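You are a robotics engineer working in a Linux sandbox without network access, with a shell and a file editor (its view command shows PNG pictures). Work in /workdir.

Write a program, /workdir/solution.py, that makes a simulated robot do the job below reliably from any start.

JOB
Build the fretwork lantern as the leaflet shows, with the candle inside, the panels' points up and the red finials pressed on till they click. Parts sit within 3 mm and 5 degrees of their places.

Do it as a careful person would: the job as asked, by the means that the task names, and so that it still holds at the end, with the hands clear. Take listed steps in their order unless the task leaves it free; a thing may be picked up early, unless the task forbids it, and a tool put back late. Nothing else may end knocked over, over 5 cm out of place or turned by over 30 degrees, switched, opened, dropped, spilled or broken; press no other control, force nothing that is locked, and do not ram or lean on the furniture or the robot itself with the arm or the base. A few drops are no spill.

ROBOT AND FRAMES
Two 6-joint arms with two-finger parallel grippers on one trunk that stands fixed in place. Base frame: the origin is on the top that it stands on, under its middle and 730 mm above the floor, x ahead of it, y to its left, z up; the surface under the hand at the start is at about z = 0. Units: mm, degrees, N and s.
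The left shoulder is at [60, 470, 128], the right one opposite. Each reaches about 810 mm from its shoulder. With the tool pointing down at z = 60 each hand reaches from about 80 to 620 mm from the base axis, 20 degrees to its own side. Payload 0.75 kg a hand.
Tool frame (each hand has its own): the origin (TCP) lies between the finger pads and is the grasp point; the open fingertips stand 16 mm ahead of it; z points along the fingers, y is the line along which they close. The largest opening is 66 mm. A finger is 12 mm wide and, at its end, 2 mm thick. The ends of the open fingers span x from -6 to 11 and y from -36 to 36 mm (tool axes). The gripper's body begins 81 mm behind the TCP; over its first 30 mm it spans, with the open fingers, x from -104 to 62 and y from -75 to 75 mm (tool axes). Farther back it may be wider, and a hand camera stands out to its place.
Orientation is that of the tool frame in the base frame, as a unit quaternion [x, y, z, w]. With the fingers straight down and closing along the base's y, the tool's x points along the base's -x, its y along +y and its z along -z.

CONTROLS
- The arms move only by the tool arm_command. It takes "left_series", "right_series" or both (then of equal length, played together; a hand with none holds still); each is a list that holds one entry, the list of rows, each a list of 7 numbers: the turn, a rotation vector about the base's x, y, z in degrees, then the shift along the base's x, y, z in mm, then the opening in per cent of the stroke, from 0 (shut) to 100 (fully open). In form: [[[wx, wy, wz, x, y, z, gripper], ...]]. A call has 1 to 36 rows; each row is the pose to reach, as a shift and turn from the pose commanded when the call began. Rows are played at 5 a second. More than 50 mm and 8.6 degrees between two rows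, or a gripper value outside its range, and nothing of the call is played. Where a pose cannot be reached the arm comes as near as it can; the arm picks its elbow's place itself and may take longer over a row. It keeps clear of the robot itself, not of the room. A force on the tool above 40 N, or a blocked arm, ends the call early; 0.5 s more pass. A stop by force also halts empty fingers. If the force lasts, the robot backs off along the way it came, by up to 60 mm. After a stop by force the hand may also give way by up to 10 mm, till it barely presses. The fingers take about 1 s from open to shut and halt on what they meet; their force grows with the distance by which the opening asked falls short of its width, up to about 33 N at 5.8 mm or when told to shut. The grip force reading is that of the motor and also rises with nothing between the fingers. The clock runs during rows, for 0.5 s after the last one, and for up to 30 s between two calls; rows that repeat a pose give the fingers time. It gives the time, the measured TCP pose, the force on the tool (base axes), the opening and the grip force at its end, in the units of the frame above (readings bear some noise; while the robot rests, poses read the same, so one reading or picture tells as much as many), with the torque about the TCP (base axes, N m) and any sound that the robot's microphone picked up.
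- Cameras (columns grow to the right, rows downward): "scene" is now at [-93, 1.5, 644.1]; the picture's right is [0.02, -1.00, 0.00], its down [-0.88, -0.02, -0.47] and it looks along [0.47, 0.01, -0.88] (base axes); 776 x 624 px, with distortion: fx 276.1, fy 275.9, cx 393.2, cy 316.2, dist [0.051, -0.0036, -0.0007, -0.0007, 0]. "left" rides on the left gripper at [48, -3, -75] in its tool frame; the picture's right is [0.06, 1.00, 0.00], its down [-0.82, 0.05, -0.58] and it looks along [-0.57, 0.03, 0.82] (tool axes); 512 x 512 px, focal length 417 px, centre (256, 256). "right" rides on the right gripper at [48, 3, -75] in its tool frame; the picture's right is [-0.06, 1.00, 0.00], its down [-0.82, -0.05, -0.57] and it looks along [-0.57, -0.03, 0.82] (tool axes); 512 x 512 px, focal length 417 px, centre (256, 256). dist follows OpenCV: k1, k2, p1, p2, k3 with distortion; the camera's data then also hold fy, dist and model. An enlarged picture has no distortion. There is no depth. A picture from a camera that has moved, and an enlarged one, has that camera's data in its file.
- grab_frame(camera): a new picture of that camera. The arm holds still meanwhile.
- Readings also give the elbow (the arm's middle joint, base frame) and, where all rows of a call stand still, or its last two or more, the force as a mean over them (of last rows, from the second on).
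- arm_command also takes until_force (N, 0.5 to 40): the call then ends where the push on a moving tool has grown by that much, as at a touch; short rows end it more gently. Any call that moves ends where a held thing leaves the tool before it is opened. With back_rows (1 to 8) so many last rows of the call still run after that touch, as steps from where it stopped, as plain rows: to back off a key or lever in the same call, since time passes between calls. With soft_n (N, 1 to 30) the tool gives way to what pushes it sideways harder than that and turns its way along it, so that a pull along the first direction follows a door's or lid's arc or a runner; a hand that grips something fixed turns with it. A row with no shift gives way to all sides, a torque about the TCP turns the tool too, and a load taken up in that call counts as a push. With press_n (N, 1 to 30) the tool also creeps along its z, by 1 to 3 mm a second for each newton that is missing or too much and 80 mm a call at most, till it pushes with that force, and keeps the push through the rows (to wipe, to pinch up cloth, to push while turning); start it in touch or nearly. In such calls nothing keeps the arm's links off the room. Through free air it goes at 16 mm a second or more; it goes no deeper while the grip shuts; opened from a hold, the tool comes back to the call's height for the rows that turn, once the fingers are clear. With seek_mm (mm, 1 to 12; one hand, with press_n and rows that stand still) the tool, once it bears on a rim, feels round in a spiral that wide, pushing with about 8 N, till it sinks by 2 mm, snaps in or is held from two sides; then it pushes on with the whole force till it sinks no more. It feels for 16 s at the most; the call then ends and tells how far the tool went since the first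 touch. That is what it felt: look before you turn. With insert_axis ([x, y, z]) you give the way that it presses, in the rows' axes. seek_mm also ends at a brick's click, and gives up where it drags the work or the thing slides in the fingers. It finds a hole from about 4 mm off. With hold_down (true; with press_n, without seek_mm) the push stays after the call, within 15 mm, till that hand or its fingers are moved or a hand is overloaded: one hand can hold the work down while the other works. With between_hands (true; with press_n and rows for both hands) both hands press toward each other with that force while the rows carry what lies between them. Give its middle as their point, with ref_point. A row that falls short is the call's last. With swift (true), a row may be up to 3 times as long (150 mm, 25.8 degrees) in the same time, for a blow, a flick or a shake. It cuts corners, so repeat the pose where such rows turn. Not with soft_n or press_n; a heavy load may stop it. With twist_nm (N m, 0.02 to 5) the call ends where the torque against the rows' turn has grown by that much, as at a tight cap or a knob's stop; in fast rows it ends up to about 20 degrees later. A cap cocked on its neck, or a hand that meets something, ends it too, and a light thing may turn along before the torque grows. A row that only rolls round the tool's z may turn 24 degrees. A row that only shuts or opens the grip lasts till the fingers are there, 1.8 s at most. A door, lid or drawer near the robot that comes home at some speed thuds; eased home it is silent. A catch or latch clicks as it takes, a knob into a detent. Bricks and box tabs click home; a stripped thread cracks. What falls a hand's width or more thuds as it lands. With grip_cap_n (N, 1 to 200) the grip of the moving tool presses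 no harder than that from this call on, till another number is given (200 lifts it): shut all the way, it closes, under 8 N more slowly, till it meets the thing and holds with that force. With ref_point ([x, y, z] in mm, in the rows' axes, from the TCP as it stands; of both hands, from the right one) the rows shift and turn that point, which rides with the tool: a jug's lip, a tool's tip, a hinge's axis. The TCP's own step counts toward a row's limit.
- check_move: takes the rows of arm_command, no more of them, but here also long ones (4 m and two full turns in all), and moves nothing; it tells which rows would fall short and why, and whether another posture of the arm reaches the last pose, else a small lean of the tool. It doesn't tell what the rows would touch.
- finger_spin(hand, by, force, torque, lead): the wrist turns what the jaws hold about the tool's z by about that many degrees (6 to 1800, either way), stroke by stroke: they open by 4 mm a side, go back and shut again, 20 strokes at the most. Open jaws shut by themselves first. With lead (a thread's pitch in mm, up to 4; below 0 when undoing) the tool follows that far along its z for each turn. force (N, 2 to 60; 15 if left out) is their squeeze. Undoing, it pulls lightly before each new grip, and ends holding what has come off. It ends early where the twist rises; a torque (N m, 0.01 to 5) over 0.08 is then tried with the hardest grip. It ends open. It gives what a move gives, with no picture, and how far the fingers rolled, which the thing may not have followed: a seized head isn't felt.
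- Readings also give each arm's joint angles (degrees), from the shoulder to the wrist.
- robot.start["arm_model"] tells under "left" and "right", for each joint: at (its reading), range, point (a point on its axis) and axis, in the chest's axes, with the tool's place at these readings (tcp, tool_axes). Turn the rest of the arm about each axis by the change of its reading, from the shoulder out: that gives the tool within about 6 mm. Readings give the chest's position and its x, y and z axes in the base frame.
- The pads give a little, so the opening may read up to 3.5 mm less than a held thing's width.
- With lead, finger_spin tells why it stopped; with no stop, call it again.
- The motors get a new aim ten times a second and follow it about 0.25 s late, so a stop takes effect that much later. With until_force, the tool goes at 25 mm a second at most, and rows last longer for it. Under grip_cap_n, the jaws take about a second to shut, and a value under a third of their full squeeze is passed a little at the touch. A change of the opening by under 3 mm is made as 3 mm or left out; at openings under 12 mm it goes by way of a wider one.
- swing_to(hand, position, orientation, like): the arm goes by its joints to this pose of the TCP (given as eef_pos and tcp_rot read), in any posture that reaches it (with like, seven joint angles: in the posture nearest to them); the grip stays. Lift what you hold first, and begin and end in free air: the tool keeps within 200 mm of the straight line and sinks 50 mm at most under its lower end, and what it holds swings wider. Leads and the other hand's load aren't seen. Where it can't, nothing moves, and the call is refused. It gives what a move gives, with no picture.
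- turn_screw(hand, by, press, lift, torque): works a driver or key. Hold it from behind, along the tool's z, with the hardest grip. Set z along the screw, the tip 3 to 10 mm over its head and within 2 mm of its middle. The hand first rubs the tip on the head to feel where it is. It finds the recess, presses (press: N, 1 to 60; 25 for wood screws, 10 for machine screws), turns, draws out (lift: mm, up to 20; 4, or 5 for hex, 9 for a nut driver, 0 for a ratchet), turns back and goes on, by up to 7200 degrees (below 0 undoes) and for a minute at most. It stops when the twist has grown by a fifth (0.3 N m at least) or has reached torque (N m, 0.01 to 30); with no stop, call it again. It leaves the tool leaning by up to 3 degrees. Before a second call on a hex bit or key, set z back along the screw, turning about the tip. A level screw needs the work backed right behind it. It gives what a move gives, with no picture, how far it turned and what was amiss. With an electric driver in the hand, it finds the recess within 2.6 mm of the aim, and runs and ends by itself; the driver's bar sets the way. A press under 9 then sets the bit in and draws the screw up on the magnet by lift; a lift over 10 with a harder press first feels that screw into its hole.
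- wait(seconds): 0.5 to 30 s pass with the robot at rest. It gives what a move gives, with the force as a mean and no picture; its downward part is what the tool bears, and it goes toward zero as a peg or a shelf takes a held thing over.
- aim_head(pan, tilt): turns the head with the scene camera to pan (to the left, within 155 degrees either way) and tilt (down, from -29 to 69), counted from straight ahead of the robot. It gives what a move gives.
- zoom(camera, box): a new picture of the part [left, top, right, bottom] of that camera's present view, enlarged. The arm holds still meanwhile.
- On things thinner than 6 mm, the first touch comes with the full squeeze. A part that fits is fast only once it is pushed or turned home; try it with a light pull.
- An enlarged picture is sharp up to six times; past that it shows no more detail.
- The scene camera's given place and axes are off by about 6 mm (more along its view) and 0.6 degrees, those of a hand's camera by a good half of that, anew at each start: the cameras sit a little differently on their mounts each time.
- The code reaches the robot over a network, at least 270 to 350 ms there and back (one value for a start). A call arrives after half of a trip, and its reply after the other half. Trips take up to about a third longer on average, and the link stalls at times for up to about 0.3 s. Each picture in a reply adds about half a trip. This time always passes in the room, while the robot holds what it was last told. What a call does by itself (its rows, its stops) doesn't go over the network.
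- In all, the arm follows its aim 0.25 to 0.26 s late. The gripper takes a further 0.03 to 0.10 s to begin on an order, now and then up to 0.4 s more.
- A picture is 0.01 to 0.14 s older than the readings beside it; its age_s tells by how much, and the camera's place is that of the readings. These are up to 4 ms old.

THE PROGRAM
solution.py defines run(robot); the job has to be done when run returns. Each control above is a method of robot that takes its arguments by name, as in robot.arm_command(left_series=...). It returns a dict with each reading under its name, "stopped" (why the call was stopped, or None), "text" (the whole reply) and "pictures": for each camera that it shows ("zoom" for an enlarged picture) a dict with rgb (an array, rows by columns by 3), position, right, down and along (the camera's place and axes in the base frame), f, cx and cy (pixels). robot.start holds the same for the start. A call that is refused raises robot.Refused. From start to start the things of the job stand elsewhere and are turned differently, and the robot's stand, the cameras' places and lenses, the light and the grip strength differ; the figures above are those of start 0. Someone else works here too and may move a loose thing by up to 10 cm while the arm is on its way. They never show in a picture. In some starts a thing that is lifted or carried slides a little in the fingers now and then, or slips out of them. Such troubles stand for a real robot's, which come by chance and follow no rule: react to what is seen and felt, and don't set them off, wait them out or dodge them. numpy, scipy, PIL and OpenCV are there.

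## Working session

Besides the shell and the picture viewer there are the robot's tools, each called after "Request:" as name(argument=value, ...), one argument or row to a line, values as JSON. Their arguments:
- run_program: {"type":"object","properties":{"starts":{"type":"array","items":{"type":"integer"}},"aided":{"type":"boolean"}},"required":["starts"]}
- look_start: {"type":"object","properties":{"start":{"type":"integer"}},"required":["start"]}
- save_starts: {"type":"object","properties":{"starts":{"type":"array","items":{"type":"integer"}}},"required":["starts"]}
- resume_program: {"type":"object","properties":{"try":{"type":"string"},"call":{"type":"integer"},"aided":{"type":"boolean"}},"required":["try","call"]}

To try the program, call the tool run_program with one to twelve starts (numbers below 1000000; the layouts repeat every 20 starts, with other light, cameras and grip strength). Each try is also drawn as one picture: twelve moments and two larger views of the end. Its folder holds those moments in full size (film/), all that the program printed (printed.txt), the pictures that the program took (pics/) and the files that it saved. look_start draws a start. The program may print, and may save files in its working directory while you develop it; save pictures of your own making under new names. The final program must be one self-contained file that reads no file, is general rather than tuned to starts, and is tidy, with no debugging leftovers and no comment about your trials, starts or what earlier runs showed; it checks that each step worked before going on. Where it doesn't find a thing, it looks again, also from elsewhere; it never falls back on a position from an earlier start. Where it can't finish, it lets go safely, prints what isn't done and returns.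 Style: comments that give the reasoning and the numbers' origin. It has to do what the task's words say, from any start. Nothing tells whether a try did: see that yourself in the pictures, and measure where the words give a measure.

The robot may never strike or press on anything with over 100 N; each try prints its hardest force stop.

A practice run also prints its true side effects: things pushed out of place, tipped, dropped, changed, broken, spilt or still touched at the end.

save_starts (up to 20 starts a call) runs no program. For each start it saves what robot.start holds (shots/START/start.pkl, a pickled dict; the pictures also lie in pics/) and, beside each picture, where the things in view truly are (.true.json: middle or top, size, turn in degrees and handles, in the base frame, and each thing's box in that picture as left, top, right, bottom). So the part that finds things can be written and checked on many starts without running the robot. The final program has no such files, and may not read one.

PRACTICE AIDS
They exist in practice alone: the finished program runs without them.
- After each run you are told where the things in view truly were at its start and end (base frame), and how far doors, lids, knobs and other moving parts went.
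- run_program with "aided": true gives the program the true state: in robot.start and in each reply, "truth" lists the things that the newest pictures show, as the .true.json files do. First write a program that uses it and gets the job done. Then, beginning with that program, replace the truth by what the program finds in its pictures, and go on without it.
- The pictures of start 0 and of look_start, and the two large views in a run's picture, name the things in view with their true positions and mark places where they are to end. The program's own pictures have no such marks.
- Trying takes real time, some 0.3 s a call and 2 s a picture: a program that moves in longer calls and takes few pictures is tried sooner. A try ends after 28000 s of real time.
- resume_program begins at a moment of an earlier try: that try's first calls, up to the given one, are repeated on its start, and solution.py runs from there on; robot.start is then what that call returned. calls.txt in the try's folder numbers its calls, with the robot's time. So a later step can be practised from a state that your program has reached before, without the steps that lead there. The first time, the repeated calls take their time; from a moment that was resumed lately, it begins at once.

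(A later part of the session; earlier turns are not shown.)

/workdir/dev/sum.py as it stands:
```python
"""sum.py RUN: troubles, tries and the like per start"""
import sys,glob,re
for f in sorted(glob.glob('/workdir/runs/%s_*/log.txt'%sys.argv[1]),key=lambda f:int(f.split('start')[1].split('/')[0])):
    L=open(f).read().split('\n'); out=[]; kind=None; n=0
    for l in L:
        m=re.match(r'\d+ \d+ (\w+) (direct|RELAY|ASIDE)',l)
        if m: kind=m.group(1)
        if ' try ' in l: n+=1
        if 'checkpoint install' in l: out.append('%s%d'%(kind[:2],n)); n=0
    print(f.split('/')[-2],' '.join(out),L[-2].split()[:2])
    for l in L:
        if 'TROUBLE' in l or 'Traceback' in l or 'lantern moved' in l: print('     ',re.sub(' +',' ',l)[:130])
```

Request:
run_program(
  starts=[4015,4005,4010,4011,4012,4013,4014,4016,4018,4019,4035,4025],
)

```text
start 4015: the program ran to its end; ended at 1172 s after 534 calls; force stops 0; side effects: none; picture: runs/069_start4015/film.png
truly, at the start (base frame, mm): lantern foot middle [58.0, 261.0, 11.0], turned 128.0 degrees; grooved post middle [173.0, 336.0, 75.0], turned 0.0 degrees; fretwork panel middle [303.0, 322.0, 56.0], turned 0.0 degrees; grooved post middle [173.0, 282.0, 75.0], turned 90.0 degrees; fretwork panel middle [303.0, 268.0, 56.0], turned 0.0 degrees; grooved post middle [173.0, 228.0, 75.0], turned -90.0 degrees; fretwork panel middle [303.0, 218.0, 56.0], turned 0.0 degrees; grooved post middle [173.0, 174.0, 75.0], turned 0.0 degrees; fretwork panel middle [303.0, 168.0, 56.0], turned 0.0 degrees; brass candle cup middle [267.0, -46.0, 7.0], turned -84.0 degrees; votive candle middle [199.0, -188.0, 20.0], turned -133.0 degrees; lantern roof middle [343.0, -154.0, 17.0], turned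 -91.0 degrees; brass cowl middle [195.0, -318.0, 20.0], turned 153.0 degrees; wooden finial middle [254.0, 89.0, 12.0], turned 61.0 degrees; wooden finial middle [-69.0, -99.0, 12.0], turned 172.0 degrees; wooden finial middle [140.0, -104.0, 12.0], turned 70.0 degrees
truly, at the end (base frame, mm): lantern foot middle [263.0, 52.0, 11.0], turned 169.0 degrees; grooved post middle [305.0, -1.0, 79.0], turned -100.0 degrees; fretwork panel middle [215.0, 61.0, 74.0], turned -102.0 degrees; grooved post middle [224.0, 106.0, 77.0], turned 79.0 degrees; fretwork panel middle [261.0, 6.0, 85.0], turned 170.0 degrees; grooved post middle [206.0, 16.0, 78.0], turned 169.0 degrees; fretwork panel middle [303.0, 218.0, 56.0], turned 0.0 degrees; grooved post middle [317.0, 89.0, 77.0], turned -10.0 degrees; fretwork panel middle [303.0, 168.0, 56.0], turned 0.0 degrees; brass candle cup middle [264.0, 51.0, 24.0], turned -78.0 degrees; votive candle middle [264.0, 51.0, 40.0], turned -113.0 degrees; lantern roof middle [343.0, -154.0, 17.0], turned -91.0 degrees; brass cowl middle [195.0, -318.0, 20.0], turned 153.0 degrees; wooden finial middle [433.0, 340.0, 12.0], turned 107.0 degrees; wooden finial middle [68.0, -135.0, 12.0], turned 173.0 degrees; wooden finial middle [140.0, -104.0, 12.0], turned 70.0 degrees
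Trouble: the left arm was stopped: out of reach.
Trouble: the lantern isn't where it was.
Trouble: the panel has caught on something.
Trouble: the panel is jammed in the lantern.
Not yet built in: panel (3), roof (1), finial (4), cowl (1)

start 4005: the program ran to its end; ended at 1581 s after 720 calls; force stops 0; side effects: none; picture: runs/069_start4005/film.png
truly, at the start (base frame, mm): lantern foot middle [108.0, 209.0, 11.0], turned 134.0 degrees; grooved post middle [223.0, 286.0, 75.0], turned 0.0 degrees; fretwork panel middle [353.0, 272.0, 56.0], turned 0.0 degrees; grooved post middle [223.0, 232.0, 75.0], turned 90.0 degrees; fretwork panel middle [353.0, 218.0, 56.0], turned 0.0 degrees; grooved post middle [223.0, 178.0, 75.0], turned -90.0 degrees; fretwork panel middle [353.0, 168.0, 56.0], turned 0.0 degrees; grooved post middle [223.0, 124.0, 75.0], turned 0.0 degrees; fretwork panel middle [353.0, 118.0, 56.0], turned 0.0 degrees; brass candle cup middle [241.0, -238.0, 7.0], turned 68.0 degrees; votive candle middle [386.0, -37.0, 20.0], turned 10.0 degrees; lantern roof middle [398.0, -205.0, 17.0], turned -90.0 degrees; brass cowl middle [91.0, -244.0, 20.0], turned 33.0 degrees; wooden finial middle [300.0, -401.0, 12.0], turned 104.0 degrees; wooden finial middle [326.0, 63.0, 12.0], turned -43.0 degrees; wooden finial middle [257.0, 38.0, 12.0], turned -90.0 degrees
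truly, at the end (base frame, mm): lantern foot middle [293.0, 17.0, 11.0], turned -111.0 degrees; grooved post middle [267.0, 77.0, 77.0], turned 69.0 degrees; fretwork panel middle [277.0, -26.0, 74.0], turned 159.0 degrees; grooved post middle [234.0, -9.0, 77.0], turned 159.0 degrees; grooved post middle [320.0, -43.0, 77.0], turned -111.0 degrees; fretwork panel middle [251.0, 34.0, 74.0], turned -111.0 degrees; votive candle middle [294.0, 18.0, 40.0], turned 19.0 degrees; lantern roof middle [293.0, 17.0, 132.0], turned -21.0 degrees; brass cowl middle [293.0, 16.0, 150.0], turned -17.0 degrees; wooden finial middle [267.0, 77.0, 149.0], turned 127.0 degrees; wooden finial middle [320.0, -43.0, 149.0], turned 10.0 degrees; wooden finial middle [353.0, 43.0, 149.0], turned 27.0 degrees; wooden finial middle [234.0, -9.0, 149.0], turned -92.0 degrees; sliding fretwork lid middle [106.0, 740.0, 22.0], turned -90.0 degrees
The lantern is built.

start 4010: the program ran to its end; ended at 1430 s after 648 calls; force stops 0; side effects: none; picture: runs/069_start4010/film.png
truly, at the start (base frame, mm): lantern foot middle [246.0, 8.0, 11.0], turned -93.0 degrees; grooved post middle [173.0, 336.0, 75.0], turned 0.0 degrees; fretwork panel middle [303.0, 322.0, 56.0], turned 0.0 degrees; grooved post middle [173.0, 282.0, 75.0], turned 90.0 degrees; fretwork panel middle [303.0, 268.0, 56.0], turned 0.0 degrees; grooved post middle [173.0, 228.0, 75.0], turned -90.0 degrees; fretwork panel middle [303.0, 218.0, 56.0], turned 0.0 degrees; grooved post middle [173.0, 174.0, 75.0], turned 0.0 degrees; fretwork panel middle [303.0, 168.0, 56.0], turned 0.0 degrees; brass candle cup middle [42.0, -166.0, 7.0], turned -49.0 degrees; votive candle middle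 [383.0, 9.0, 20.0], turned 137.0 degrees; lantern roof middle [348.0, -155.0, 17.0], turned -90.0 degrees; brass cowl middle [207.0, -284.0, 20.0], turned -100.0 degrees; wooden finial middle [230.0, -186.0, 12.0], turned 90.0 degrees; wooden finial middle [116.0, 14.0, 12.0], turned -22.0 degrees; wooden finial middle [76.0, -34.0, 12.0], turned 59.0 degrees
truly, at the end (base frame, mm): lantern foot middle [264.0, 49.0, 11.0], turned -110.0 degrees; grooved post middle [205.0, 22.0, 77.0], turned 160.0 degrees; grooved post middle [237.0, 109.0, 77.0], turned 71.0 degrees; grooved post middle [292.0, -10.0, 77.0], turned -110.0 degrees; fretwork panel middle [221.0, 65.0, 74.0], turned -110.0 degrees; fretwork panel middle [249.0, 6.0, 74.0], turned 160.0 degrees; votive candle middle [265.0, 49.0, 40.0], turned 131.0 degrees; lantern roof middle [264.0, 49.0, 132.0], turned -20.0 degrees; brass cowl middle [265.0, 49.0, 150.0], turned -76.0 degrees; wooden finial middle [292.0, -10.0, 149.0], turned 100.0 degrees; wooden finial middle [323.0, 77.0, 149.0], turned -91.0 degrees; wooden finial middle [205.0, 22.0, 149.0], turned 68.0 degrees; wooden finial middle [237.0, 108.0, 149.0], turned 156.0 degrees
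The lantern is built.

start 4011: the program ran to its end; ended at 1508 s after 664 calls; force stops 0; side effects: none; picture: runs/069_start4011/film.png
truly, at the start (base frame, mm): lantern foot middle [419.0, -57.0, 11.0], turned -92.0 degrees; grooved post middle [273.0, 236.0, 75.0], turned 0.0 degrees; fretwork panel middle [403.0, 222.0, 56.0], turned 0.0 degrees; grooved post middle [273.0, 182.0, 75.0], turned 90.0 degrees; fretwork panel middle [403.0, 168.0, 56.0], turned 0.0 degrees; grooved post middle [273.0, 128.0, 75.0], turned -90.0 degrees; fretwork panel middle [403.0, 118.0, 56.0], turned 0.0 degrees; grooved post middle [273.0, 74.0, 75.0], turned 0.0 degrees; fretwork panel middle [403.0, 68.0, 56.0], turned 0.0 degrees; brass candle cup middle [247.0, -23.0, 7.0], turned 142.0 degrees; votive candle middle [228.0, -223.0, 20.0], turned -68.0 degrees; lantern roof middle [448.0, -255.0, 17.0], turned -90.0 degrees; brass cowl middle [40.0, -187.0, 20.0], turned 37.0 degrees; wooden finial middle [397.0, -350.0, 12.0], turned 55.0 degrees; wooden finial middle [248.0, -130.0, 12.0], turned -13.0 degrees; wooden finial middle [325.0, -399.0, 12.0], turned -145.0 degrees
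truly, at the end (base frame, mm): lantern foot middle [154.0, 188.0, 11.0], turned -100.0 degrees; grooved post middle [208.0, 225.0, 77.0], turned -10.0 degrees; fretwork panel middle [109.0, 195.0, 74.0], turned 79.0 degrees; grooved post middle [101.0, 151.0, 77.0], turned 170.0 degrees; fretwork panel middle [145.0, 142.0, 74.0], turned -10.0 degrees; grooved post middle [191.0, 135.0, 77.0], turned -100.0 degrees; grooved post middle [117.0, 241.0, 77.0], turned 80.0 degrees; votive candle middle [155.0, 186.0, 40.0], turned -63.0 degrees; lantern roof middle [155.0, 188.0, 132.0], turned -100.0 degrees; brass cowl middle [155.0, 188.0, 150.0], turned -1.0 degrees; wooden finial middle [208.0, 225.0, 149.0], turned 170.0 degrees; wooden finial middle [117.0, 242.0, 149.0], turned -8.0 degrees; wooden finial middle [192.0, 135.0, 149.0], turned -169.0 degrees; wooden finial middle [101.0, 151.0, 149.0], turned -117.0 degrees; sliding fretwork lid middle [156.0, 690.0, 22.0], turned -90.0 degrees
The lantern is built.

start 4012: the program ran to its end; ended at 1641 s after 774 calls; force stops 0; side effects: none; picture: runs/069_start4012/film.png
truly, at the start (base frame, mm): lantern foot middle [272.0, 61.0, 11.0], turned 77.0 degrees; grooved post middle [173.0, 336.0, 75.0], turned 0.0 degrees; fretwork panel middle [303.0, 322.0, 56.0], turned 0.0 degrees; grooved post middle [173.0, 282.0, 75.0], turned 90.0 degrees; fretwork panel middle [303.0, 268.0, 56.0], turned 0.0 degrees; grooved post middle [173.0, 228.0, 75.0], turned -90.0 degrees; fretwork panel middle [303.0, 218.0, 56.0], turned 0.0 degrees; grooved post middle [173.0, 174.0, 75.0], turned 0.0 degrees; fretwork panel middle [303.0, 168.0, 56.0], turned 0.0 degrees; brass candle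 cup middle [146.0, -103.0, 7.0], turned 26.0 degrees; votive candle middle [96.0, -239.0, 20.0], turned 138.0 degrees; lantern roof middle [342.0, -158.0, 17.0], turned -93.0 degrees; brass cowl middle [337.0, -390.0, 20.0], turned -13.0 degrees; wooden finial middle [198.0, -326.0, 12.0], turned -88.0 degrees; wooden finial middle [430.0, -255.0, 12.0], turned 165.0 degrees; wooden finial middle [173.0, -202.0, 12.0], turned 109.0 degrees
truly, at the end (base frame, mm): lantern foot middle [272.0, 60.0, 11.0], turned 77.0 degrees; grooved post middle [217.0, 25.0, 77.0], turned 168.0 degrees; fretwork panel middle [227.0, 70.0, 74.0], turned -103.0 degrees; grooved post middle [237.0, 115.0, 77.0], turned 77.0 degrees; fretwork panel middle [262.0, 15.0, 74.0], turned -13.0 degrees; grooved post middle [307.0, 5.0, 77.0], turned -103.0 degrees; fretwork panel middle [317.0, 50.0, 74.0], turned 77.0 degrees; grooved post middle [327.0, 95.0, 77.0], turned -13.0 degrees; fretwork panel middle [282.0, 105.0, 74.0], turned -13.0 degrees; brass candle cup middle [272.0, 61.0, 24.0], turned -60.0 degrees; votive candle middle [273.0, 60.0, 40.0], turned 110.0 degrees; lantern roof middle [272.0, 60.0, 132.0], turned -12.0 degrees; brass cowl middle [273.0, 59.0, 150.0], turned 33.0 degrees; wooden finial middle [327.0, 95.0, 149.0], turned -146.0 degrees; wooden finial middle [237.0, 115.0, 149.0], turned -102.0 degrees; wooden finial middle [217.0, 25.0, 149.0], turned 141.0 degrees
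Trouble: the finial won't go into its place.
The lantern is built.

start 4013: the program ran to its end; ended at 1379 s after 620 calls; force stops 0; side effects: none; picture: runs/069_start4013/film.png
truly, at the start (base frame, mm): lantern foot middle [336.0, 64.0, 11.0], turned -158.0 degrees; grooved post middle [273.0, 336.0, 75.0], turned 0.0 degrees; fretwork panel middle [403.0, 322.0, 56.0], turned 0.0 degrees; grooved post middle [273.0, 282.0, 75.0], turned 90.0 degrees; fretwork panel middle [403.0, 268.0, 56.0], turned 0.0 degrees; grooved post middle [273.0, 228.0, 75.0], turned -90.0 degrees; fretwork panel middle [403.0, 218.0, 56.0], turned 0.0 degrees; grooved post middle [273.0, 174.0, 75.0], turned 0.0 degrees; fretwork panel middle [403.0, 168.0, 56.0], turned 0.0 degrees; brass candle cup middle [489.0, -244.0, 7.0], turned 71.0 degrees; votive candle middle [348.0, -134.0, 20.0], turned 60.0 degrees; lantern roof middle [466.0, -129.0, 16.0], turned -91.0 degrees; brass cowl middle [174.0, -158.0, 20.0], turned -175.0 degrees; wooden finial middle [342.0, -219.0, 12.0], turned -159.0 degrees; wooden finial middle [239.0, -74.0, 12.0], turned -40.0 degrees; wooden finial middle [126.0, -243.0, 12.0], turned -131.0 degrees
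truly, at the end (base frame, mm): lantern foot middle [292.0, 63.0, 11.0], turned 168.0 degrees; grooved post middle [328.0, 9.0, 77.0], turned -101.0 degrees; fretwork panel middle [248.0, 73.0, 74.0], turned -101.0 degrees; grooved post middle [238.0, 27.0, 77.0], turned 168.0 degrees; fretwork panel middle [283.0, 18.0, 74.0], turned 168.0 degrees; grooved post middle [346.0, 99.0, 77.0], turned -11.0 degrees; fretwork panel middle [338.0, 54.0, 74.0], turned -102.0 degrees; grooved post middle [256.0, 118.0, 77.0], turned 78.0 degrees; fretwork panel middle [301.0, 108.0, 74.0], turned -12.0 degrees; lantern roof middle [292.0, 63.0, 132.0], turned -101.0 degrees; brass cowl middle [292.0, 63.0, 150.0], turned 174.0 degrees; wooden finial middle [328.0, 9.0, 149.0], turned -139.0 degrees; wooden finial middle [256.0, 118.0, 149.0], turned -52.0 degrees; wooden finial middle [238.0, 27.0, 149.0], turned -158.0 degrees; wooden finial middle [346.0, 99.0, 149.0], turned 92.0 degrees
The lantern is built.

start 4014: the program ran to its end; ended at 1478 s after 660 calls; force stops 0; side effects: none; picture: runs/069_start4014/film.png
truly, at the start (base frame, mm): lantern foot middle [318.0, 47.0, 11.0], turned -3.0 degrees; grooved post middle [173.0, 336.0, 75.0], turned 0.0 degrees; fretwork panel middle [303.0, 322.0, 56.0], turned 0.0 degrees; grooved post middle [173.0, 282.0, 75.0], turned 90.0 degrees; fretwork panel middle [303.0, 268.0, 56.0], turned 0.0 degrees; grooved post middle [173.0, 228.0, 75.0], turned -90.0 degrees; fretwork panel middle [303.0, 218.0, 56.0], turned 0.0 degrees; grooved post middle [173.0, 174.0, 75.0], turned 0.0 degrees; fretwork panel middle [303.0, 168.0, 56.0], turned 0.0 degrees; brass candle cup middle [213.0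, -175.0, 7.0], turned 151.0 degrees; votive candle middle [8.0, -204.0, 20.0], turned -136.0 degrees; lantern roof middle [333.0, -125.0, 14.0], turned -98.0 degrees; brass cowl middle [295.0, -285.0, 20.0], turned -13.0 degrees; wooden finial middle [197.0, -95.0, 12.0], turned -52.0 degrees; wooden finial middle [159.0, -267.0, 12.0], turned -49.0 degrees; wooden finial middle [43.0, -286.0, 12.0], turned -20.0 degrees
truly, at the end (base frame, mm): lantern foot middle [256.0, 43.0, 11.0], turned -20.0 degrees; grooved post middle [315.0, 71.0, 77.0], turned -20.0 degrees; fretwork panel middle [299.0, 28.0, 74.0], turned 70.0 degrees; grooved post middle [229.0, 102.0, 77.0], turned 70.0 degrees; fretwork panel middle [272.0, 87.0, 74.0], turned -21.0 degrees; grooved post middle [283.0, -16.0, 77.0], turned -110.0 degrees; fretwork panel middle [213.0, 59.0, 74.0], turned -110.0 degrees; grooved post middle [197.0, 16.0, 77.0], turned 160.0 degrees; fretwork panel middle [240.0, 0.0, 74.0], turned 160.0 degrees; brass candle cup middle [256.0, 43.0, 24.0], turned 113.0 degrees; votive candle middle [256.0, 42.0, 40.0], turned -170.0 degrees; lantern roof middle [256.0, 43.0, 132.0], turned 160.0 degrees; brass cowl middle [256.0, 42.0, 150.0], turned 27.0 degrees; wooden finial middle [315.0, 71.0, 149.0], turned -72.0 degrees; wooden finial middle [283.0, -16.0, 149.0], turned -38.0 degrees; wooden finial middle [229.0, 103.0, 149.0], turned -85.0 degrees
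Trouble: the right arm was stopped: stopped in row 6 (right hand): the held thing left the tool; the commanded pose is now the measured one.
Trouble: the finial has swung round in the fingers.
The lantern is built.

start 4016: the program ran to its end; ended at 1476 s after 638 calls; force stops 0; side effects: none; picture: runs/069_start4016/film.png
truly, at the start (base frame, mm): lantern foot middle [425.0, 59.0, 11.0], turned -135.0 degrees; grooved post middle [273.0, 336.0, 75.0], turned 0.0 degrees; fretwork panel middle [403.0, 322.0, 56.0], turned 0.0 degrees; grooved post middle [273.0, 282.0, 75.0], turned 90.0 degrees; fretwork panel middle [403.0, 268.0, 56.0], turned 0.0 degrees; grooved post middle [273.0, 228.0, 75.0], turned -90.0 degrees; fretwork panel middle [403.0, 218.0, 56.0], turned 0.0 degrees; grooved post middle [273.0, 174.0, 75.0], turned 0.0 degrees; fretwork panel middle [403.0, 168.0, 56.0], turned 0.0 degrees; brass candle cup middle [247.0, -177.0, 7.0], turned 96.0 degrees; votive candle middle [234.0, -12.0, 20.0], turned -171.0 degrees; lantern roof middle [396.0, -149.0, 15.0], turned -117.0 degrees; brass cowl middle [108.0, -247.0, 20.0], turned 141.0 degrees; wooden finial middle [190.0, 127.0, 12.0], turned 171.0 degrees; wooden finial middle [219.0, -264.0, 12.0], turned 5.0 degrees; wooden finial middle [285.0, 109.0, 12.0], turned 96.0 degrees
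truly, at the end (base frame, mm): lantern foot middle [243.0, 50.0, 11.0], turned 160.0 degrees; grooved post middle [184.0, 23.0, 77.0], turned 160.0 degrees; fretwork panel middle [287.0, 35.0, 74.0], turned 70.0 degrees; grooved post middle [216.0, 110.0, 77.0], turned 70.0 degrees; grooved post middle [270.0, -9.0, 77.0], turned -110.0 degrees; fretwork panel middle [200.0, 66.0, 74.0], turned 70.0 degrees; fretwork panel middle [228.0, 7.0, 74.0], turned -20.0 degrees; votive candle middle [244.0, 50.0, 40.0], turned 170.0 degrees; lantern roof middle [243.0, 51.0, 132.0], turned 160.0 degrees; brass cowl middle [242.0, 51.0, 150.0], turned 92.0 degrees; wooden finial middle [302.0, 78.0, 149.0], turned 103.0 degrees; wooden finial middle [271.0, -9.0, 149.0], turned -64.0 degrees; wooden finial middle [216.0, 110.0, 149.0], turned 175.0 degrees; wooden finial middle [184.0, 23.0, 149.0], turned 90.0 degrees; sliding fretwork lid middle [156.0, 790.0, 22.0], turned -90.0 degrees
The lantern is built.

start 4018: the program ran to its end; ended at 1404 s after 657 calls; force stops 0; side effects: none; picture: runs/069_start4018/film.png
truly, at the start (base frame, mm): lantern foot middle [220.0, 38.0, 11.0], turned -117.0 degrees; grooved post middle [173.0, 336.0, 75.0], turned 0.0 degrees; fretwork panel middle [303.0, 322.0, 56.0], turned 0.0 degrees; grooved post middle [173.0, 282.0, 75.0], turned 90.0 degrees; fretwork panel middle [303.0, 268.0, 56.0], turned 0.0 degrees; grooved post middle [173.0, 228.0, 75.0], turned -90.0 degrees; fretwork panel middle [303.0, 218.0, 56.0], turned 0.0 degrees; grooved post middle [173.0, 174.0, 75.0], turned 0.0 degrees; fretwork panel middle [303.0, 168.0, 56.0], turned 0.0 degrees; brass candle cup middle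 [362.0, -46.0, 7.0], turned 12.0 degrees; votive candle middle [178.0, -112.0, 20.0], turned 91.0 degrees; lantern roof middle [348.0, -155.0, 17.0], turned -90.0 degrees; brass cowl middle [403.0, -356.0, 20.0], turned 122.0 degrees; wooden finial middle [81.0, -108.0, 12.0], turned 146.0 degrees; wooden finial middle [178.0, -390.0, 12.0], turned -29.0 degrees; wooden finial middle [252.0, -261.0, 12.0], turned -121.0 degrees
truly, at the end (base frame, mm): lantern foot middle [253.0, 39.0, 11.0], turned -111.0 degrees; grooved post middle [313.0, 66.0, 77.0], turned -21.0 degrees; fretwork panel middle [296.0, 22.0, 74.0], turned 70.0 degrees; grooved post middle [227.0, 98.0, 77.0], turned 69.0 degrees; fretwork panel middle [269.0, 81.0, 74.0], turned -20.0 degrees; grooved post middle [280.0, -21.0, 77.0], turned -111.0 degrees; fretwork panel middle [211.0, 55.0, 74.0], turned 69.0 degrees; grooved post middle [194.0, 12.0, 77.0], turned 159.0 degrees; fretwork panel middle [237.0, -5.0, 74.0], turned 159.0 degrees; brass candle cup middle [254.0, 39.0, 24.0], turned 18.0 degrees; votive candle middle [254.0, 41.0, 40.0], turned 70.0 degrees; lantern roof middle [253.0, 39.0, 132.0], turned -21.0 degrees; brass cowl middle [253.0, 39.0, 150.0], turned -173.0 degrees; wooden finial middle [227.0, 98.0, 149.0], turned 97.0 degrees; wooden finial middle [194.0, 12.0, 149.0], turned -65.0 degrees; wooden finial middle [313.0, 66.0, 149.0], turned -142.0 degrees
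The lantern is built.

start 4019: the program ran to its end; ended at 1672 s after 720 calls; force stops 0; side effects: none; picture: runs/069_start4019/film.png
truly, at the start (base frame, mm): lantern foot middle [52.0, 224.0, 11.0], turned -52.0 degrees; grooved post middle [223.0, 286.0, 75.0], turned 0.0 degrees; fretwork panel middle [353.0, 272.0, 56.0], turned 0.0 degrees; grooved post middle [223.0, 232.0, 75.0], turned 90.0 degrees; fretwork panel middle [353.0, 218.0, 56.0], turned 0.0 degrees; grooved post middle [223.0, 178.0, 75.0], turned -90.0 degrees; fretwork panel middle [353.0, 168.0, 56.0], turned 0.0 degrees; grooved post middle [223.0, 124.0, 75.0], turned 0.0 degrees; fretwork panel middle [353.0, 118.0, 56.0], turned 0.0 degrees; brass candle cup middle [146.0, -179.0, 7.0], turned -38.0 degrees; votive candle middle [368.0, 27.0, 20.0], turned 7.0 degrees; lantern roof middle [405.0, -176.0, 16.0], turned -89.0 degrees; brass cowl middle [255.0, -340.0, 20.0], turned 111.0 degrees; wooden finial middle [233.0, -101.0, 12.0], turned 58.0 degrees; wooden finial middle [381.0, -77.0, 12.0], turned 130.0 degrees; wooden finial middle [288.0, 43.0, 12.0], turned 124.0 degrees
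truly, at the end (base frame, mm): lantern foot middle [294.0, 21.0, 11.0], turned -20.0 degrees; grooved post middle [235.0, -7.0, 77.0], turned 160.0 degrees; fretwork panel middle [338.0, 5.0, 74.0], turned 70.0 degrees; grooved post middle [266.0, 80.0, 77.0], turned 70.0 degrees; grooved post middle [322.0, -38.0, 77.0], turned -110.0 degrees; fretwork panel middle [251.0, 37.0, 74.0], turned -110.0 degrees; grooved post middle [353.0, 49.0, 77.0], turned -20.0 degrees; fretwork panel middle [278.0, -22.0, 74.0], turned 160.0 degrees; lantern roof middle [294.0, 21.0, 132.0], turned -20.0 degrees; brass cowl middle [295.0, 21.0, 150.0], turned 151.0 degrees; wooden finial middle [235.0, -7.0, 149.0], turned 111.0 degrees; wooden finial middle [353.0, 49.0, 149.0], turned 87.0 degrees; wooden finial middle [266.0, 80.0, 149.0], turned -154.0 degrees; wooden finial middle [322.0, -38.0, 149.0], turned -40.0 degrees; sliding fretwork lid middle [106.0, 740.0, 22.0], turned -90.0 degrees
Trouble: the left arm was stopped: stopped in row 6 (left hand): the held thing left the tool; the commanded pose is now the measured one.
The lantern is built.

start 4035: the program ran to its end; ended at 1329 s after 691 calls; force stops 0; side effects: none; picture: runs/069_start4035/film.png
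truly, at the start (base frame, mm): lantern foot middle [58.0, 261.0, 11.0], turned 128.0 degrees; grooved post middle [173.0, 336.0, 75.0], turned 0.0 degrees; fretwork panel middle [303.0, 322.0, 56.0], turned 0.0 degrees; grooved post middle [173.0, 282.0, 75.0], turned 90.0 degrees; fretwork panel middle [303.0, 268.0, 56.0], turned 0.0 degrees; grooved post middle [173.0, 228.0, 75.0], turned -90.0 degrees; fretwork panel middle [303.0, 218.0, 56.0], turned 0.0 degrees; grooved post middle [173.0, 174.0, 75.0], turned 0.0 degrees; fretwork panel middle [303.0, 168.0, 56.0], turned 0.0 degrees; brass candle cup middle [267.0, -46.0, 7.0], turned -83.0 degrees; votive candle middle [199.0, -188.0, 20.0], turned -133.0 degrees; lantern roof middle [343.0, -154.0, 17.0], turned -91.0 degrees; brass cowl middle [195.0, -318.0, 20.0], turned 153.0 degrees; wooden finial middle [254.0, 89.0, 12.0], turned 61.0 degrees; wooden finial middle [-69.0, -99.0, 12.0], turned 172.0 degrees; wooden finial middle [140.0, -104.0, 12.0], turned 70.0 degrees
truly, at the end (base frame, mm): lantern foot middle [259.0, 57.0, 11.0], turned 169.0 degrees; grooved post middle [313.0, 94.0, 77.0], turned -11.0 degrees; fretwork panel middle [304.0, 48.0, 74.0], turned -101.0 degrees; grooved post middle [223.0, 111.0, 77.0], turned 79.0 degrees; grooved post middle [295.0, 3.0, 77.0], turned -101.0 degrees; fretwork panel middle [214.0, 67.0, 74.0], turned -101.0 degrees; grooved post middle [205.0, 21.0, 77.0], turned 169.0 degrees; fretwork panel middle [250.0, 12.0, 74.0], turned -11.0 degrees; lantern roof middle [259.0, 57.0, 132.0], turned -101.0 degrees; brass cowl middle [195.0, -318.0, 20.0], turned 153.0 degrees; wooden finial middle [295.0, 3.0, 149.0], turned 62.0 degrees;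 wooden finial middle [-69.0, -99.0, 12.0], turned 172.0 degrees; wooden finial middle [313.0, 94.0, 149.0], turned 149.0 degrees; wooden finial middle [18.0, -276.0, 12.0], turned -28.0 degrees
Trouble: the left arm was stopped: out of reach.
Trouble: neither arm can bring the post to its place.
Trouble: neither arm can bring the post to its place.
Trouble: neither arm can bring the post to its place.
Trouble: neither arm can bring the post to its place.
Trouble: neither arm can bring the post to its place.
Trouble: neither arm can bring the post to its place.
Trouble: neither arm can bring the post to its place.
Trouble: neither arm can bring the post to its place.
Trouble: neither arm can bring the post to its place.
Trouble: neither arm can bring the post to its place.
Trouble: neither arm can bring the post to its place.
Trouble: neither arm can bring the post to its place.
Trouble: neither arm can bring the finial to its place.
Trouble: neither arm can bring the finial to its place.
Trouble: neither arm can bring the finial to its place.
Trouble: neither arm can bring the finial to its place.
Trouble: neither arm can bring the finial to its place.
Trouble: neither arm can bring the finial to its place.
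Trouble: neither arm can bring the finial to its place.
Trouble: neither arm can bring the finial to its place.
Trouble: neither arm can bring the finial to its place.
Trouble: neither arm can bring the finial to its place.
Trouble: neither arm can bring the finial to its place.
Trouble: neither arm can bring the finial to its place.
Not yet built in: finial (2), cowl (1)

start 4025: the program ran to its end; ended at 1299 s after 569 calls; force stops 0; side effects: none; picture: runs/069_start4025/film.png
truly, at the start (base frame, mm): lantern foot middle [108.0, 209.0, 11.0], turned 134.0 degrees; grooved post middle [223.0, 286.0, 75.0], turned 0.0 degrees; fretwork panel middle [353.0, 272.0, 56.0], turned 0.0 degrees; grooved post middle [223.0, 232.0, 75.0], turned 90.0 degrees; fretwork panel middle [353.0, 218.0, 56.0], turned 0.0 degrees; grooved post middle [223.0, 178.0, 75.0], turned -90.0 degrees; fretwork panel middle [353.0, 168.0, 56.0], turned 0.0 degrees; grooved post middle [223.0, 124.0, 75.0], turned 0.0 degrees; fretwork panel middle [353.0, 118.0, 56.0], turned 0.0 degrees; brass candle cup middle [241.0, -238.0, 7.0], turned 68.0 degrees; votive candle middle [386.0, -37.0, 20.0], turned 10.0 degrees; lantern roof middle [398.0, -205.0, 17.0], turned -90.0 degrees; brass cowl middle [91.0, -244.0, 20.0], turned 33.0 degrees; wooden finial middle [300.0, -401.0, 12.0], turned 104.0 degrees; wooden finial middle [326.0, 63.0, 12.0], turned -43.0 degrees; wooden finial middle [257.0, 38.0, 12.0], turned -90.0 degrees
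truly, at the end (base frame, mm): lantern foot middle [300.0, 17.0, 11.0], turned -109.0 degrees; grooved post middle [272.0, 76.0, 77.0], turned 71.0 degrees; fretwork panel middle [285.0, -27.0, 74.0], turned 161.0 degrees; grooved post middle [241.0, -11.0, 77.0], turned 160.0 degrees; grooved post middle [328.0, -42.0, 77.0], turned -110.0 degrees; fretwork panel middle [257.0, 32.0, 74.0], turned 71.0 degrees; votive candle middle [301.0, 18.0, 40.0], turned 36.0 degrees; lantern roof middle [300.0, 17.0, 132.0], turned -20.0 degrees; brass cowl middle [300.0, 17.0, 150.0], turned -30.0 degrees; wooden finial middle [241.0, -11.0, 149.0], turned -142.0 degrees; wooden finial middle [272.0, 76.0, 149.0], turned 151.0 degrees; wooden finial middle [358.0, 45.0, 149.0], turned -19.0 degrees; wooden finial middle [328.0, -42.0, 149.0], turned -87.0 degrees; sliding fretwork lid middle [106.0, 740.0, 22.0], turned -90.0 degrees
The lantern is built.
```

```bash
cd /workdir; python3 dev/sum.py 069 | grep -v "neither arm" | cut -c1-150; echo; grep -v settle runs/069_start4015/log.txt | awk '$1>=56' | grep -E "direct|RELAY|ASIDE|TROUBLE|checkpoint|site|raking|low way|lantern|SLID|hold" | cut -c1-210 | head -60
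```

```text
069_start4005 cu1 ca1 po1 po2 po1 po1 pa2 pa4 pa1 pa2 ro1 fi8 fi1 fi1 fi2 co1 ['720', '1580']
069_start4010 cu1 ca1 po3 po3 po1 po2 pa1 pa1 pa2 pa1 ro4 fi1 fi1 fi1 fi1 co1 ['648', '1430']
069_start4011 cu1 ca1 po2 po2 po3 po3 pa1 pa3 pa2 pa1 ro1 fi2 fi1 fi2 fi1 co1 ['664', '1508']
069_start4012 cu2 ca1 po2 po1 po4 po2 pa1 pa1 pa1 pa1 ro2 fi2 fi15 fi1 fi1 co1 ['774', '1640']
      600 1287 TROUBLE the finial won't go into its place
069_start4013 cu1 ca1 po1 po1 po4 po1 pa3 pa2 pa2 pa1 ro1 fi2 fi1 fi1 fi1 co1 ['620', '1379']
069_start4014 cu1 ca1 po3 po2 po1 po3 pa1 pa1 pa1 pa3 ro1 fi1 fi1 fi2 fi1 co1 ['660', '1478']
      91 258 TROUBLE the right arm was stopped: stopped in row 6 (right hand): the held thing left the tool; the commanded pose is now t
      566 1284 TROUBLE the finial has swung round in the fingers
069_start4015 cu1 ca1 po3 po2 po4 po2 pa3 ['534', '1168']
      56 169 TROUBLE the left arm was stopped: out of reach
      111 307 TROUBLE the lantern isn't where it was
      516 1136 TROUBLE the panel has caught on something
      522 1151 TROUBLE the panel is jammed in the lantern
069_start4016 cu1 ca1 po3 po3 po2 po1 pa1 pa2 pa1 pa1 ro1 fi2 fi2 fi1 fi1 co1 ['638', '1475']
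069_start4018 cu1 ca1 po5 po2 po5 po2 pa1 pa1 pa1 pa2 ro1 fi2 fi1 fi1 fi1 co1 ['657', '1404']
069_start4019 cu1 ca1 po2 po1 po3 po2 pa3 pa1 pa2 pa1 ro1 fi1 fi2 fi1 fi2 co1 ['720', '1672']
      187 574 TROUBLE the left arm was stopped: stopped in row 6 (left hand): the held thing left the tool; the commanded pose is now th
069_start4025 cu1 ca1 po2 po3 po1 po1 pa1 pa1 pa1 pa1 ro1 fi1 fi1 fi1 fi1 co1 ['569', '1298']
069_start4035 cu1 ca1 po2 po1 po1 po1 pa2 pa1 pa3 pa1 ro1 fi2 fi1 ['691', '1325']
      62 185 TROUBLE the left arm was stopped: out of reach

56 169 TROUBLE the left arm was stopped: out of reach
68 182    lantern 1.0 249 [ 0.25  0.45  0.1   0.02 -0.03 -0.06]
68 182 foot direct left 4.7 lean 15 [55.0, 259.8, -0.1, -0.2, -0.1, -142.5] [260.0, 60.0, 0.0, -0.0, -0.0, -100.0]
79 214    hold [-2.07 -0.01 -0.08 -0.78 -0.28 -0.25] 40.0
79 214    low way 10.0 True 6 1 5
97 270 site [257.7, 60.2, -0.0, -0.0, 0.0, -100.1] [4.2, 6.2, 10.2, 16.2] foot [257.7, 60.2, -0.0, -0.0, 0.0, -100.1]
97 270 checkpoint place_foot0
97 270 cup direct left 0.0 lean 0 [264.2, -46.9, -0.3, -0.3, 0.5, -75.0] [257.7, 60.2, 18.7, -0.0, 0.0, -70.1]
108 302    hold [-1.28 -0.02  0.45 -0.42 -0.02  0.09] 44.5
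111 307 TROUBLE the lantern isn't where it was
120 310    lantern 0.26 146 [ 46.5  -35.64  -0.    -0.    -0.01  -0.1 ]
128 321    lantern 1.0 249 [ 50.65 -12.44   0.02   0.    -0.01   0.03]
134 340 foot direct left 0.0 lean 0 [308.3, 47.7, 0.0, 0.0, 0.0, 79.9] [257.7, 60.2, -0.0, 0.0, 0.0, 79.9]
143 359    hold [-1.58 -0.03 -0.54 -0.11 -0.81 -0.48] 39.9
175 446 site [259.5, 60.8, -0.1, -0.1, -0.0, 80.1] [4.2, 6.2, 10.2, 16.2] foot [259.5, 60.8, -0.1, -0.1, -0.0, 80.1]
175 446 cup direct left 0.0 lean 0 [267.1, -47.7, -0.1, -0.5, -0.0, -75.0] [259.5, 60.8, 18.6, -0.0, -0.1, -69.9]
186 478    hold [-0.64 -0.06 -1.87 -0.44 -0.   -0.17] 44.5
199 499 checkpoint install1
199 499 candle direct right 0.2 lean 10 [196.7, -189.3, -0.3, -0.2, -0.1, 60.0] [260.3, 59.3, 20.2, 0.0, 0.0, 80.0]
209 522    hold [ 0.06 -0.39  0.26 -0.    0.14  0.22] 36.0
224 547 checkpoint install2
224 547 post direct left 0.0 lean 0 [170.7, 281.3, 19.8, -0.1, 0.0, 90.3] [222.9, 112.6, 22.0, 0.0, 0.0, 80.0]
232 571    hold [ 0.06 -0.61  0.34  0.3   0.26  0.02] 19.2
264 622 checkpoint install3
264 622 post direct left 0.5 lean 10 [171.1, 227.8, 20.0, 0.4, -0.1, -90.3] [207.1, 21.7, 22.0, 0.0, 0.0, 170.0]
274 643    hold [-0.68 -1.39  0.14  0.82  0.05 -0.35] 19.2
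298 685 checkpoint install4
298 685 post direct left 0.1 lean 0 [170.6, 335.3, 20.0, -0.1, -0.1, -0.1] [299.1, 5.4, 22.0, -0.0, -0.0, -99.4]
307 709    hold [-0.43  0.43  0.26 -0.42  0.28  0.27] 19.2
352 783 checkpoint install5
352 783 post direct left 0.1 lean 0 [170.5, 173.2, 20.1, -0.0, -0.0, -0.0] [315.2, 94.7, 22.0, 0.0, 0.0, -9.6]
364 814    hold [-1.25 -0.86 -0.72  0.51 -0.15  0.04] 19.2
387 852 checkpoint install6
387 852 post direct right 2.9 lean 30 [315.4, 94.1, 21.6, -0.1, 0.2, -10.0] [-102.1, -91.7, 19.6, 38.3, 29.4, 70.9]
395 877    hold [-0.32  0.12  0.44 -0.38  0.03 -0.03] 19.2
400 892    raking [-101.9, -92.5, 16.9, 38.2, 29.5, 70.7] 45.0 0.93 [-0.42  0.86  0.03  0.61  0.36 -0.18] [  71.44   19.25  127.54   79.2    78.2  -141.  ]
403 903    raking [42.7, -129.5, 19.8, 38.7, 29.4, 70.9] 45.3 0.93 [ 0.13  0.18 -0.87  0.49  0.2  -0.27] [  47.21   24.    117.87   59.7    93.5  -141.9 ]
405 906    raking [32.4, -128.7, 48.3, 38.7, 29.7, 71.0] 45.5 0.94 [-0.06 -0.11 -0.56  0.4   0.18 -0.29] [  48.54   19.24  118.56   61.     95.   -137.8 ]
436 953    lantern 0.94 1231 [ 0.3   0.06  0.05  0.04 -0.12 -0.  ]
436 953 checkpoint rake_in6
436 953 panel direct left 0.4 lean 10 [300.1, 318.8, 3.7, -2.8, 0.4, 0.2] [216.4, 63.7, 22.0, -0.0, -0.0, -100.2]
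443 974    hold [ 0.1  -0.12 -0.25  0.02 -0.22 -0.11] 2.9
466 1027 checkpoint install7
466 1027 panel direct left 0.5 lean 10 [299.0, 268.2, 4.7, 2.0, 0.6, 0.2] [253.7, 10.2, 22.0, 0.0, 0.0, 169.9]
478 1061    hold [-2.8  -0.04 -0.31 -0.08 -1.21 -0.12] 2.9
512 1131    SLID 0.91 [-0.35  0.11  0.31  2.05  4.63  0.08]
516 1136    SLID 0.78 [ 0.25 -0.7   1.42  0.62  5.85  0.42]
516 1136 TROUBLE the panel has caught on something
522 1151 TROUBLE the panel is jammed in the lantern
534 1168    lantern 0.63 1133 [-0.17 -3.27 -0.07 -0.1  -0.05 -0.67]
```

```bash
cd /workdir; grep -v settle runs/069_start4015/log.txt | awk '$1>=425' | cut -c1-230 | head -120
```

```text
428 946    left at 0.9 404 [-0.08  0.57  0.01 -0.13  0.05  0.35] 2
428 946    grooves [ 1.52  0.9  -0.19 -0.21] 
436 953    lantern 0.94 1231 [ 0.3   0.06  0.05  0.04 -0.12 -0.  ]
436 953    gone finial [-72.1, -99.7, -0.3, -0.3, -0.1, 0.0] 0.0 89
436 953    found finial 0 [65.5, -135.4, -0.3, -0.1, -0.1, 0.0]
436 953 checkpoint rake_in6
436 953 panel direct left 0.4 lean 10 [300.1, 318.8, 3.7, -2.8, 0.4, 0.2] [216.4, 63.7, 22.0, -0.0, -0.0, -100.2]
438 965    seen 0.9 [-0.42  0.48 -1.07 -0.12  0.06 -0.13]
443 974    hold [ 0.1  -0.12 -0.25  0.02 -0.22 -0.11] 2.9
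444 982    lookout -1.44 [ 231.4  -189.78  131.02] 15
448 990       reg 0.83/457 [0.28 0.04 1.65] 0.91/747 [ 1.26 -0.99  0.93] 0.94/726 [ 0.19  0.05 -0.03]
448 990       guides [ 0.23 -0.29  0.12 -0.21]
448 990    aim 0 miss [-2.07  0.18 28.1 ] turn [ 0.51  0.12 -0.45] reg [0.45 0.09 1.7 ]
457 1006       reg 0.91/349 [-0.12 -0.    0.85] 0.90/738 [ 0.67 -0.56  0.69] 0.90/672 [-0.29  0.09  0.32]
457 1006       guides [ 0.2  -0.38  0.19 -0.36]
457 1006    try 1 miss [ 0.69  0.3  -3.56] -3.5 turn [-0.04 -0.09  0.09] F [-0.3, 0.0, 1.6] reg [0.37 0.08 1.02]
458 1012    lower 87 0.0 [ 0.17  0.58 88.39  0.04 -0.11 -0.04] [-0.9, 0.8, -0.3]
459 1015    lower 59 0.0 [ 0.29 -1.29 61.1  -0.2  -0.05  0.01] [0.1, -3.2, 1.3]
460 1019    lower 31 0.0 [-0.49 -0.81 33.71 -0.21 -0.12  0.15] [0.4, 0.3, 0.1]
461 1023    lower 0 3.0 [-0.6  -1.04 -0.27 -0.25 -0.18 -0.06] [-0.4, -0.7, 1.3]
466 1027       reg 0.83/356 [-0.51  0.18  0.47] 0.91/714 [ 1.07 -0.9   1.09] 0.90/465 [-0.03  0.05  0.5 ]
466 1027    left at 0.78 115 [-0.27  0.06 -0.45  0.56 -0.1  -0.14] 3
466 1027    left at 0.65 101 [-0.28 -0.21  0.95 -0.14 -0.03  0.15] 2
466 1027    left at 0.87 91 [-0.18 -1.14  0.06 -0.1  -0.17 -0.09] 1
466 1027 checkpoint install7
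466 1027 panel direct left 0.5 lean 10 [299.0, 268.2, 4.7, 2.0, 0.6, 0.2] [253.7, 10.2, 22.0, 0.0, 0.0, 169.9]
469 1044    seen 0.97 [-1.16  1.13 -1.63 -0.08  0.88 -0.09]
478 1061    hold [-2.8  -0.04 -0.31 -0.08 -1.21 -0.12] 2.9
480 1072    lookout -1.78 [ -44.92 -324.29  102.51] 33
484 1078       reg 0.78/402 [ 0.77 -0.62  0.7 ] 0.68/646 [-0.1   0.2   0.47] 0.90/730 [0.15 0.02 0.34]
484 1078       reconciled [ 0.89 -0.74  1.32] 0.85 0.87
484 1078       guides [-0.1   0.09  0.06 -0.11]
484 1078    aim 0 miss [ 0.68  1.74 26.95] turn [ 0.96 -0.11 -0.19] reg [ 0.89  0.12 -0.57]
494 1097       reg 0.69/279 [ 0.43 -0.47  0.9 ] 0.59/505 [-0.53 -0.22  0.67] 0.85/678 [-0.18 -0.09  0.92]
494 1097       guides [-0.15 -1.47  0.07  1.12]
494 1097    try 1 miss [ 2.33 -1.28 -6.01] -5.9 turn [-0.09 -0.21  0.02] F [0.0, -0.2, -0.2] reg [ 0.94 -0.52  0.91]
498 1102       reg 0.89/299 [ 0.66 -0.57  0.55] 0.67/547 [-0.08  0.24  0.59] 0.91/709 [0.07 0.03 0.8 ]
498 1102       reconciled [ 0.74 -0.54  0.77] 0.89 0.85
498 1102       guides [-0.14 -1.25  0.13 -0.02]
498 1102    aim 1 miss [ 3.11 -1.92  9.3 ] turn [-0.09 -0.54  0.02] reg [ 0.95 -0.04 -0.18]
505 1115       reg 0.82/289 [ 0.66 -0.37  0.5 ] 0.69/525 [-0.22 -0.55  1.1 ] 0.91/665 [-0.11  0.    0.89]
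505 1115       guides [-0.05 -0.21  0.11  0.05]
505 1115    try 2 miss [ 0.88  0.57 -6.79] -6.6 turn [ 0.85 -0.44 -0.15] F [-0.2, 0.6, -0.6] reg [ 1.14 -0.21  0.59]
506 1120    lower 84 0.0 [ 0.43 -0.41 82.77  0.12  0.1   0.01] [1.1, -0.9, 0.0]
507 1123    lower 56 0.0 [-0.13 -1.99 55.64  0.04 -0.09 -0.4 ] [0.6, -2.4, 1.7]
508 1127    lower 28 0.0 [-0.58 -1.48 30.93 -0.22 -0.11 -0.28] [0.0, 0.9, 0.4]
509 1131    lower 0 3.0 [ 5.69 -3.65  9.78 -1.34 -0.86  0.39] [-0.4, 0.2, 8.5]
512 1131       reg 0.37/172 [ 0.4  -1.18  0.41] 0.49/393 [1.16 0.87 0.65] 0.64/444 [-0.05  0.03  0.16]
512 1131    SLID 0.91 [-0.35  0.11  0.31  2.05  4.63  0.08]
512 1131    looked [ 2.91 -1.89 12.16] 3.6
513 1136    lower 0 8.0 [ 6.53 -4.54  7.99 -1.65 -1.04  0.2 ] [0.2, -0.3, 9.7]
516 1136       reg 0.52/178 [ 1.06 -1.52  0.63] 0.52/409 [1.41 0.25 0.53] 0.59/379 [ 0.27 -0.79  0.24]
516 1136    SLID 0.78 [ 0.25 -0.7   1.42  0.62  5.85  0.42]
516 1136    looked [ 2.48 -5.63 11.86] 4.6
516 1136 TROUBLE the panel has caught on something
519 1143    drawn out 0.77 [-0.8  -3.8   8.38 -5.52 -1.87 -0.73]
522 1151 TROUBLE the panel is jammed in the lantern
534 1168    lantern 0.63 1133 [-0.17 -3.27 -0.07 -0.1  -0.05 -0.67]
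534 1168 END cpu 164.458444781
```

```bash
cd /workdir; ls; ls src dev | head -100; wc -l src/*
```

```text
dev
pics
runs
shots
solution.py
src
start0
dev:
__pycache__
build.py
cal0.pkl
common.py
cp.py
crop.py
ed.py
entries.py
final_ctx11a.py
hands.pkl
held.pkl
kin.py
layouts.py
lg
lib0.py
lint.py
load.py
mock.py
mockall
mont.py
own.pkl
plot.py
posts.pkl
resume.txt
src_ctx10
src_ctx11a
src_ctx12
src_ctx13
src_ctx14a
src_ctx15a
src_ctx15b
src_ctx17a
src_ctx8
src_ctx9
stats.py
sum.py
t_body.py
t_det.py
t_fine.py
t_foot.py
t_hand.py
t_head.py
t_inj.py
t_jam.py
t_measure.py
t_one.py
t_ov.py
t_plan.py
t_post.py
t_reach.py
t_refind.py
t_rest.py
t_run.py
t_self.py
t_shove.py
t_tiles.py
t_tumble.py
t_waist.py

src:
a_geom.py
b_shape.py
c_parts.py
d_fit.py
e_arm.py
f_calib.py
g_survey.py
h_plan.py
i_cell.py
j_job.py
   126 src/a_geom.py
   149 src/b_shape.py
   210 src/c_parts.py
   186 src/d_fit.py
   292 src/e_arm.py
    89 src/f_calib.py
   176 src/g_survey.py
   256 src/h_plan.py
   411 src/i_cell.py
   715 src/j_job.py
  2610 total
```

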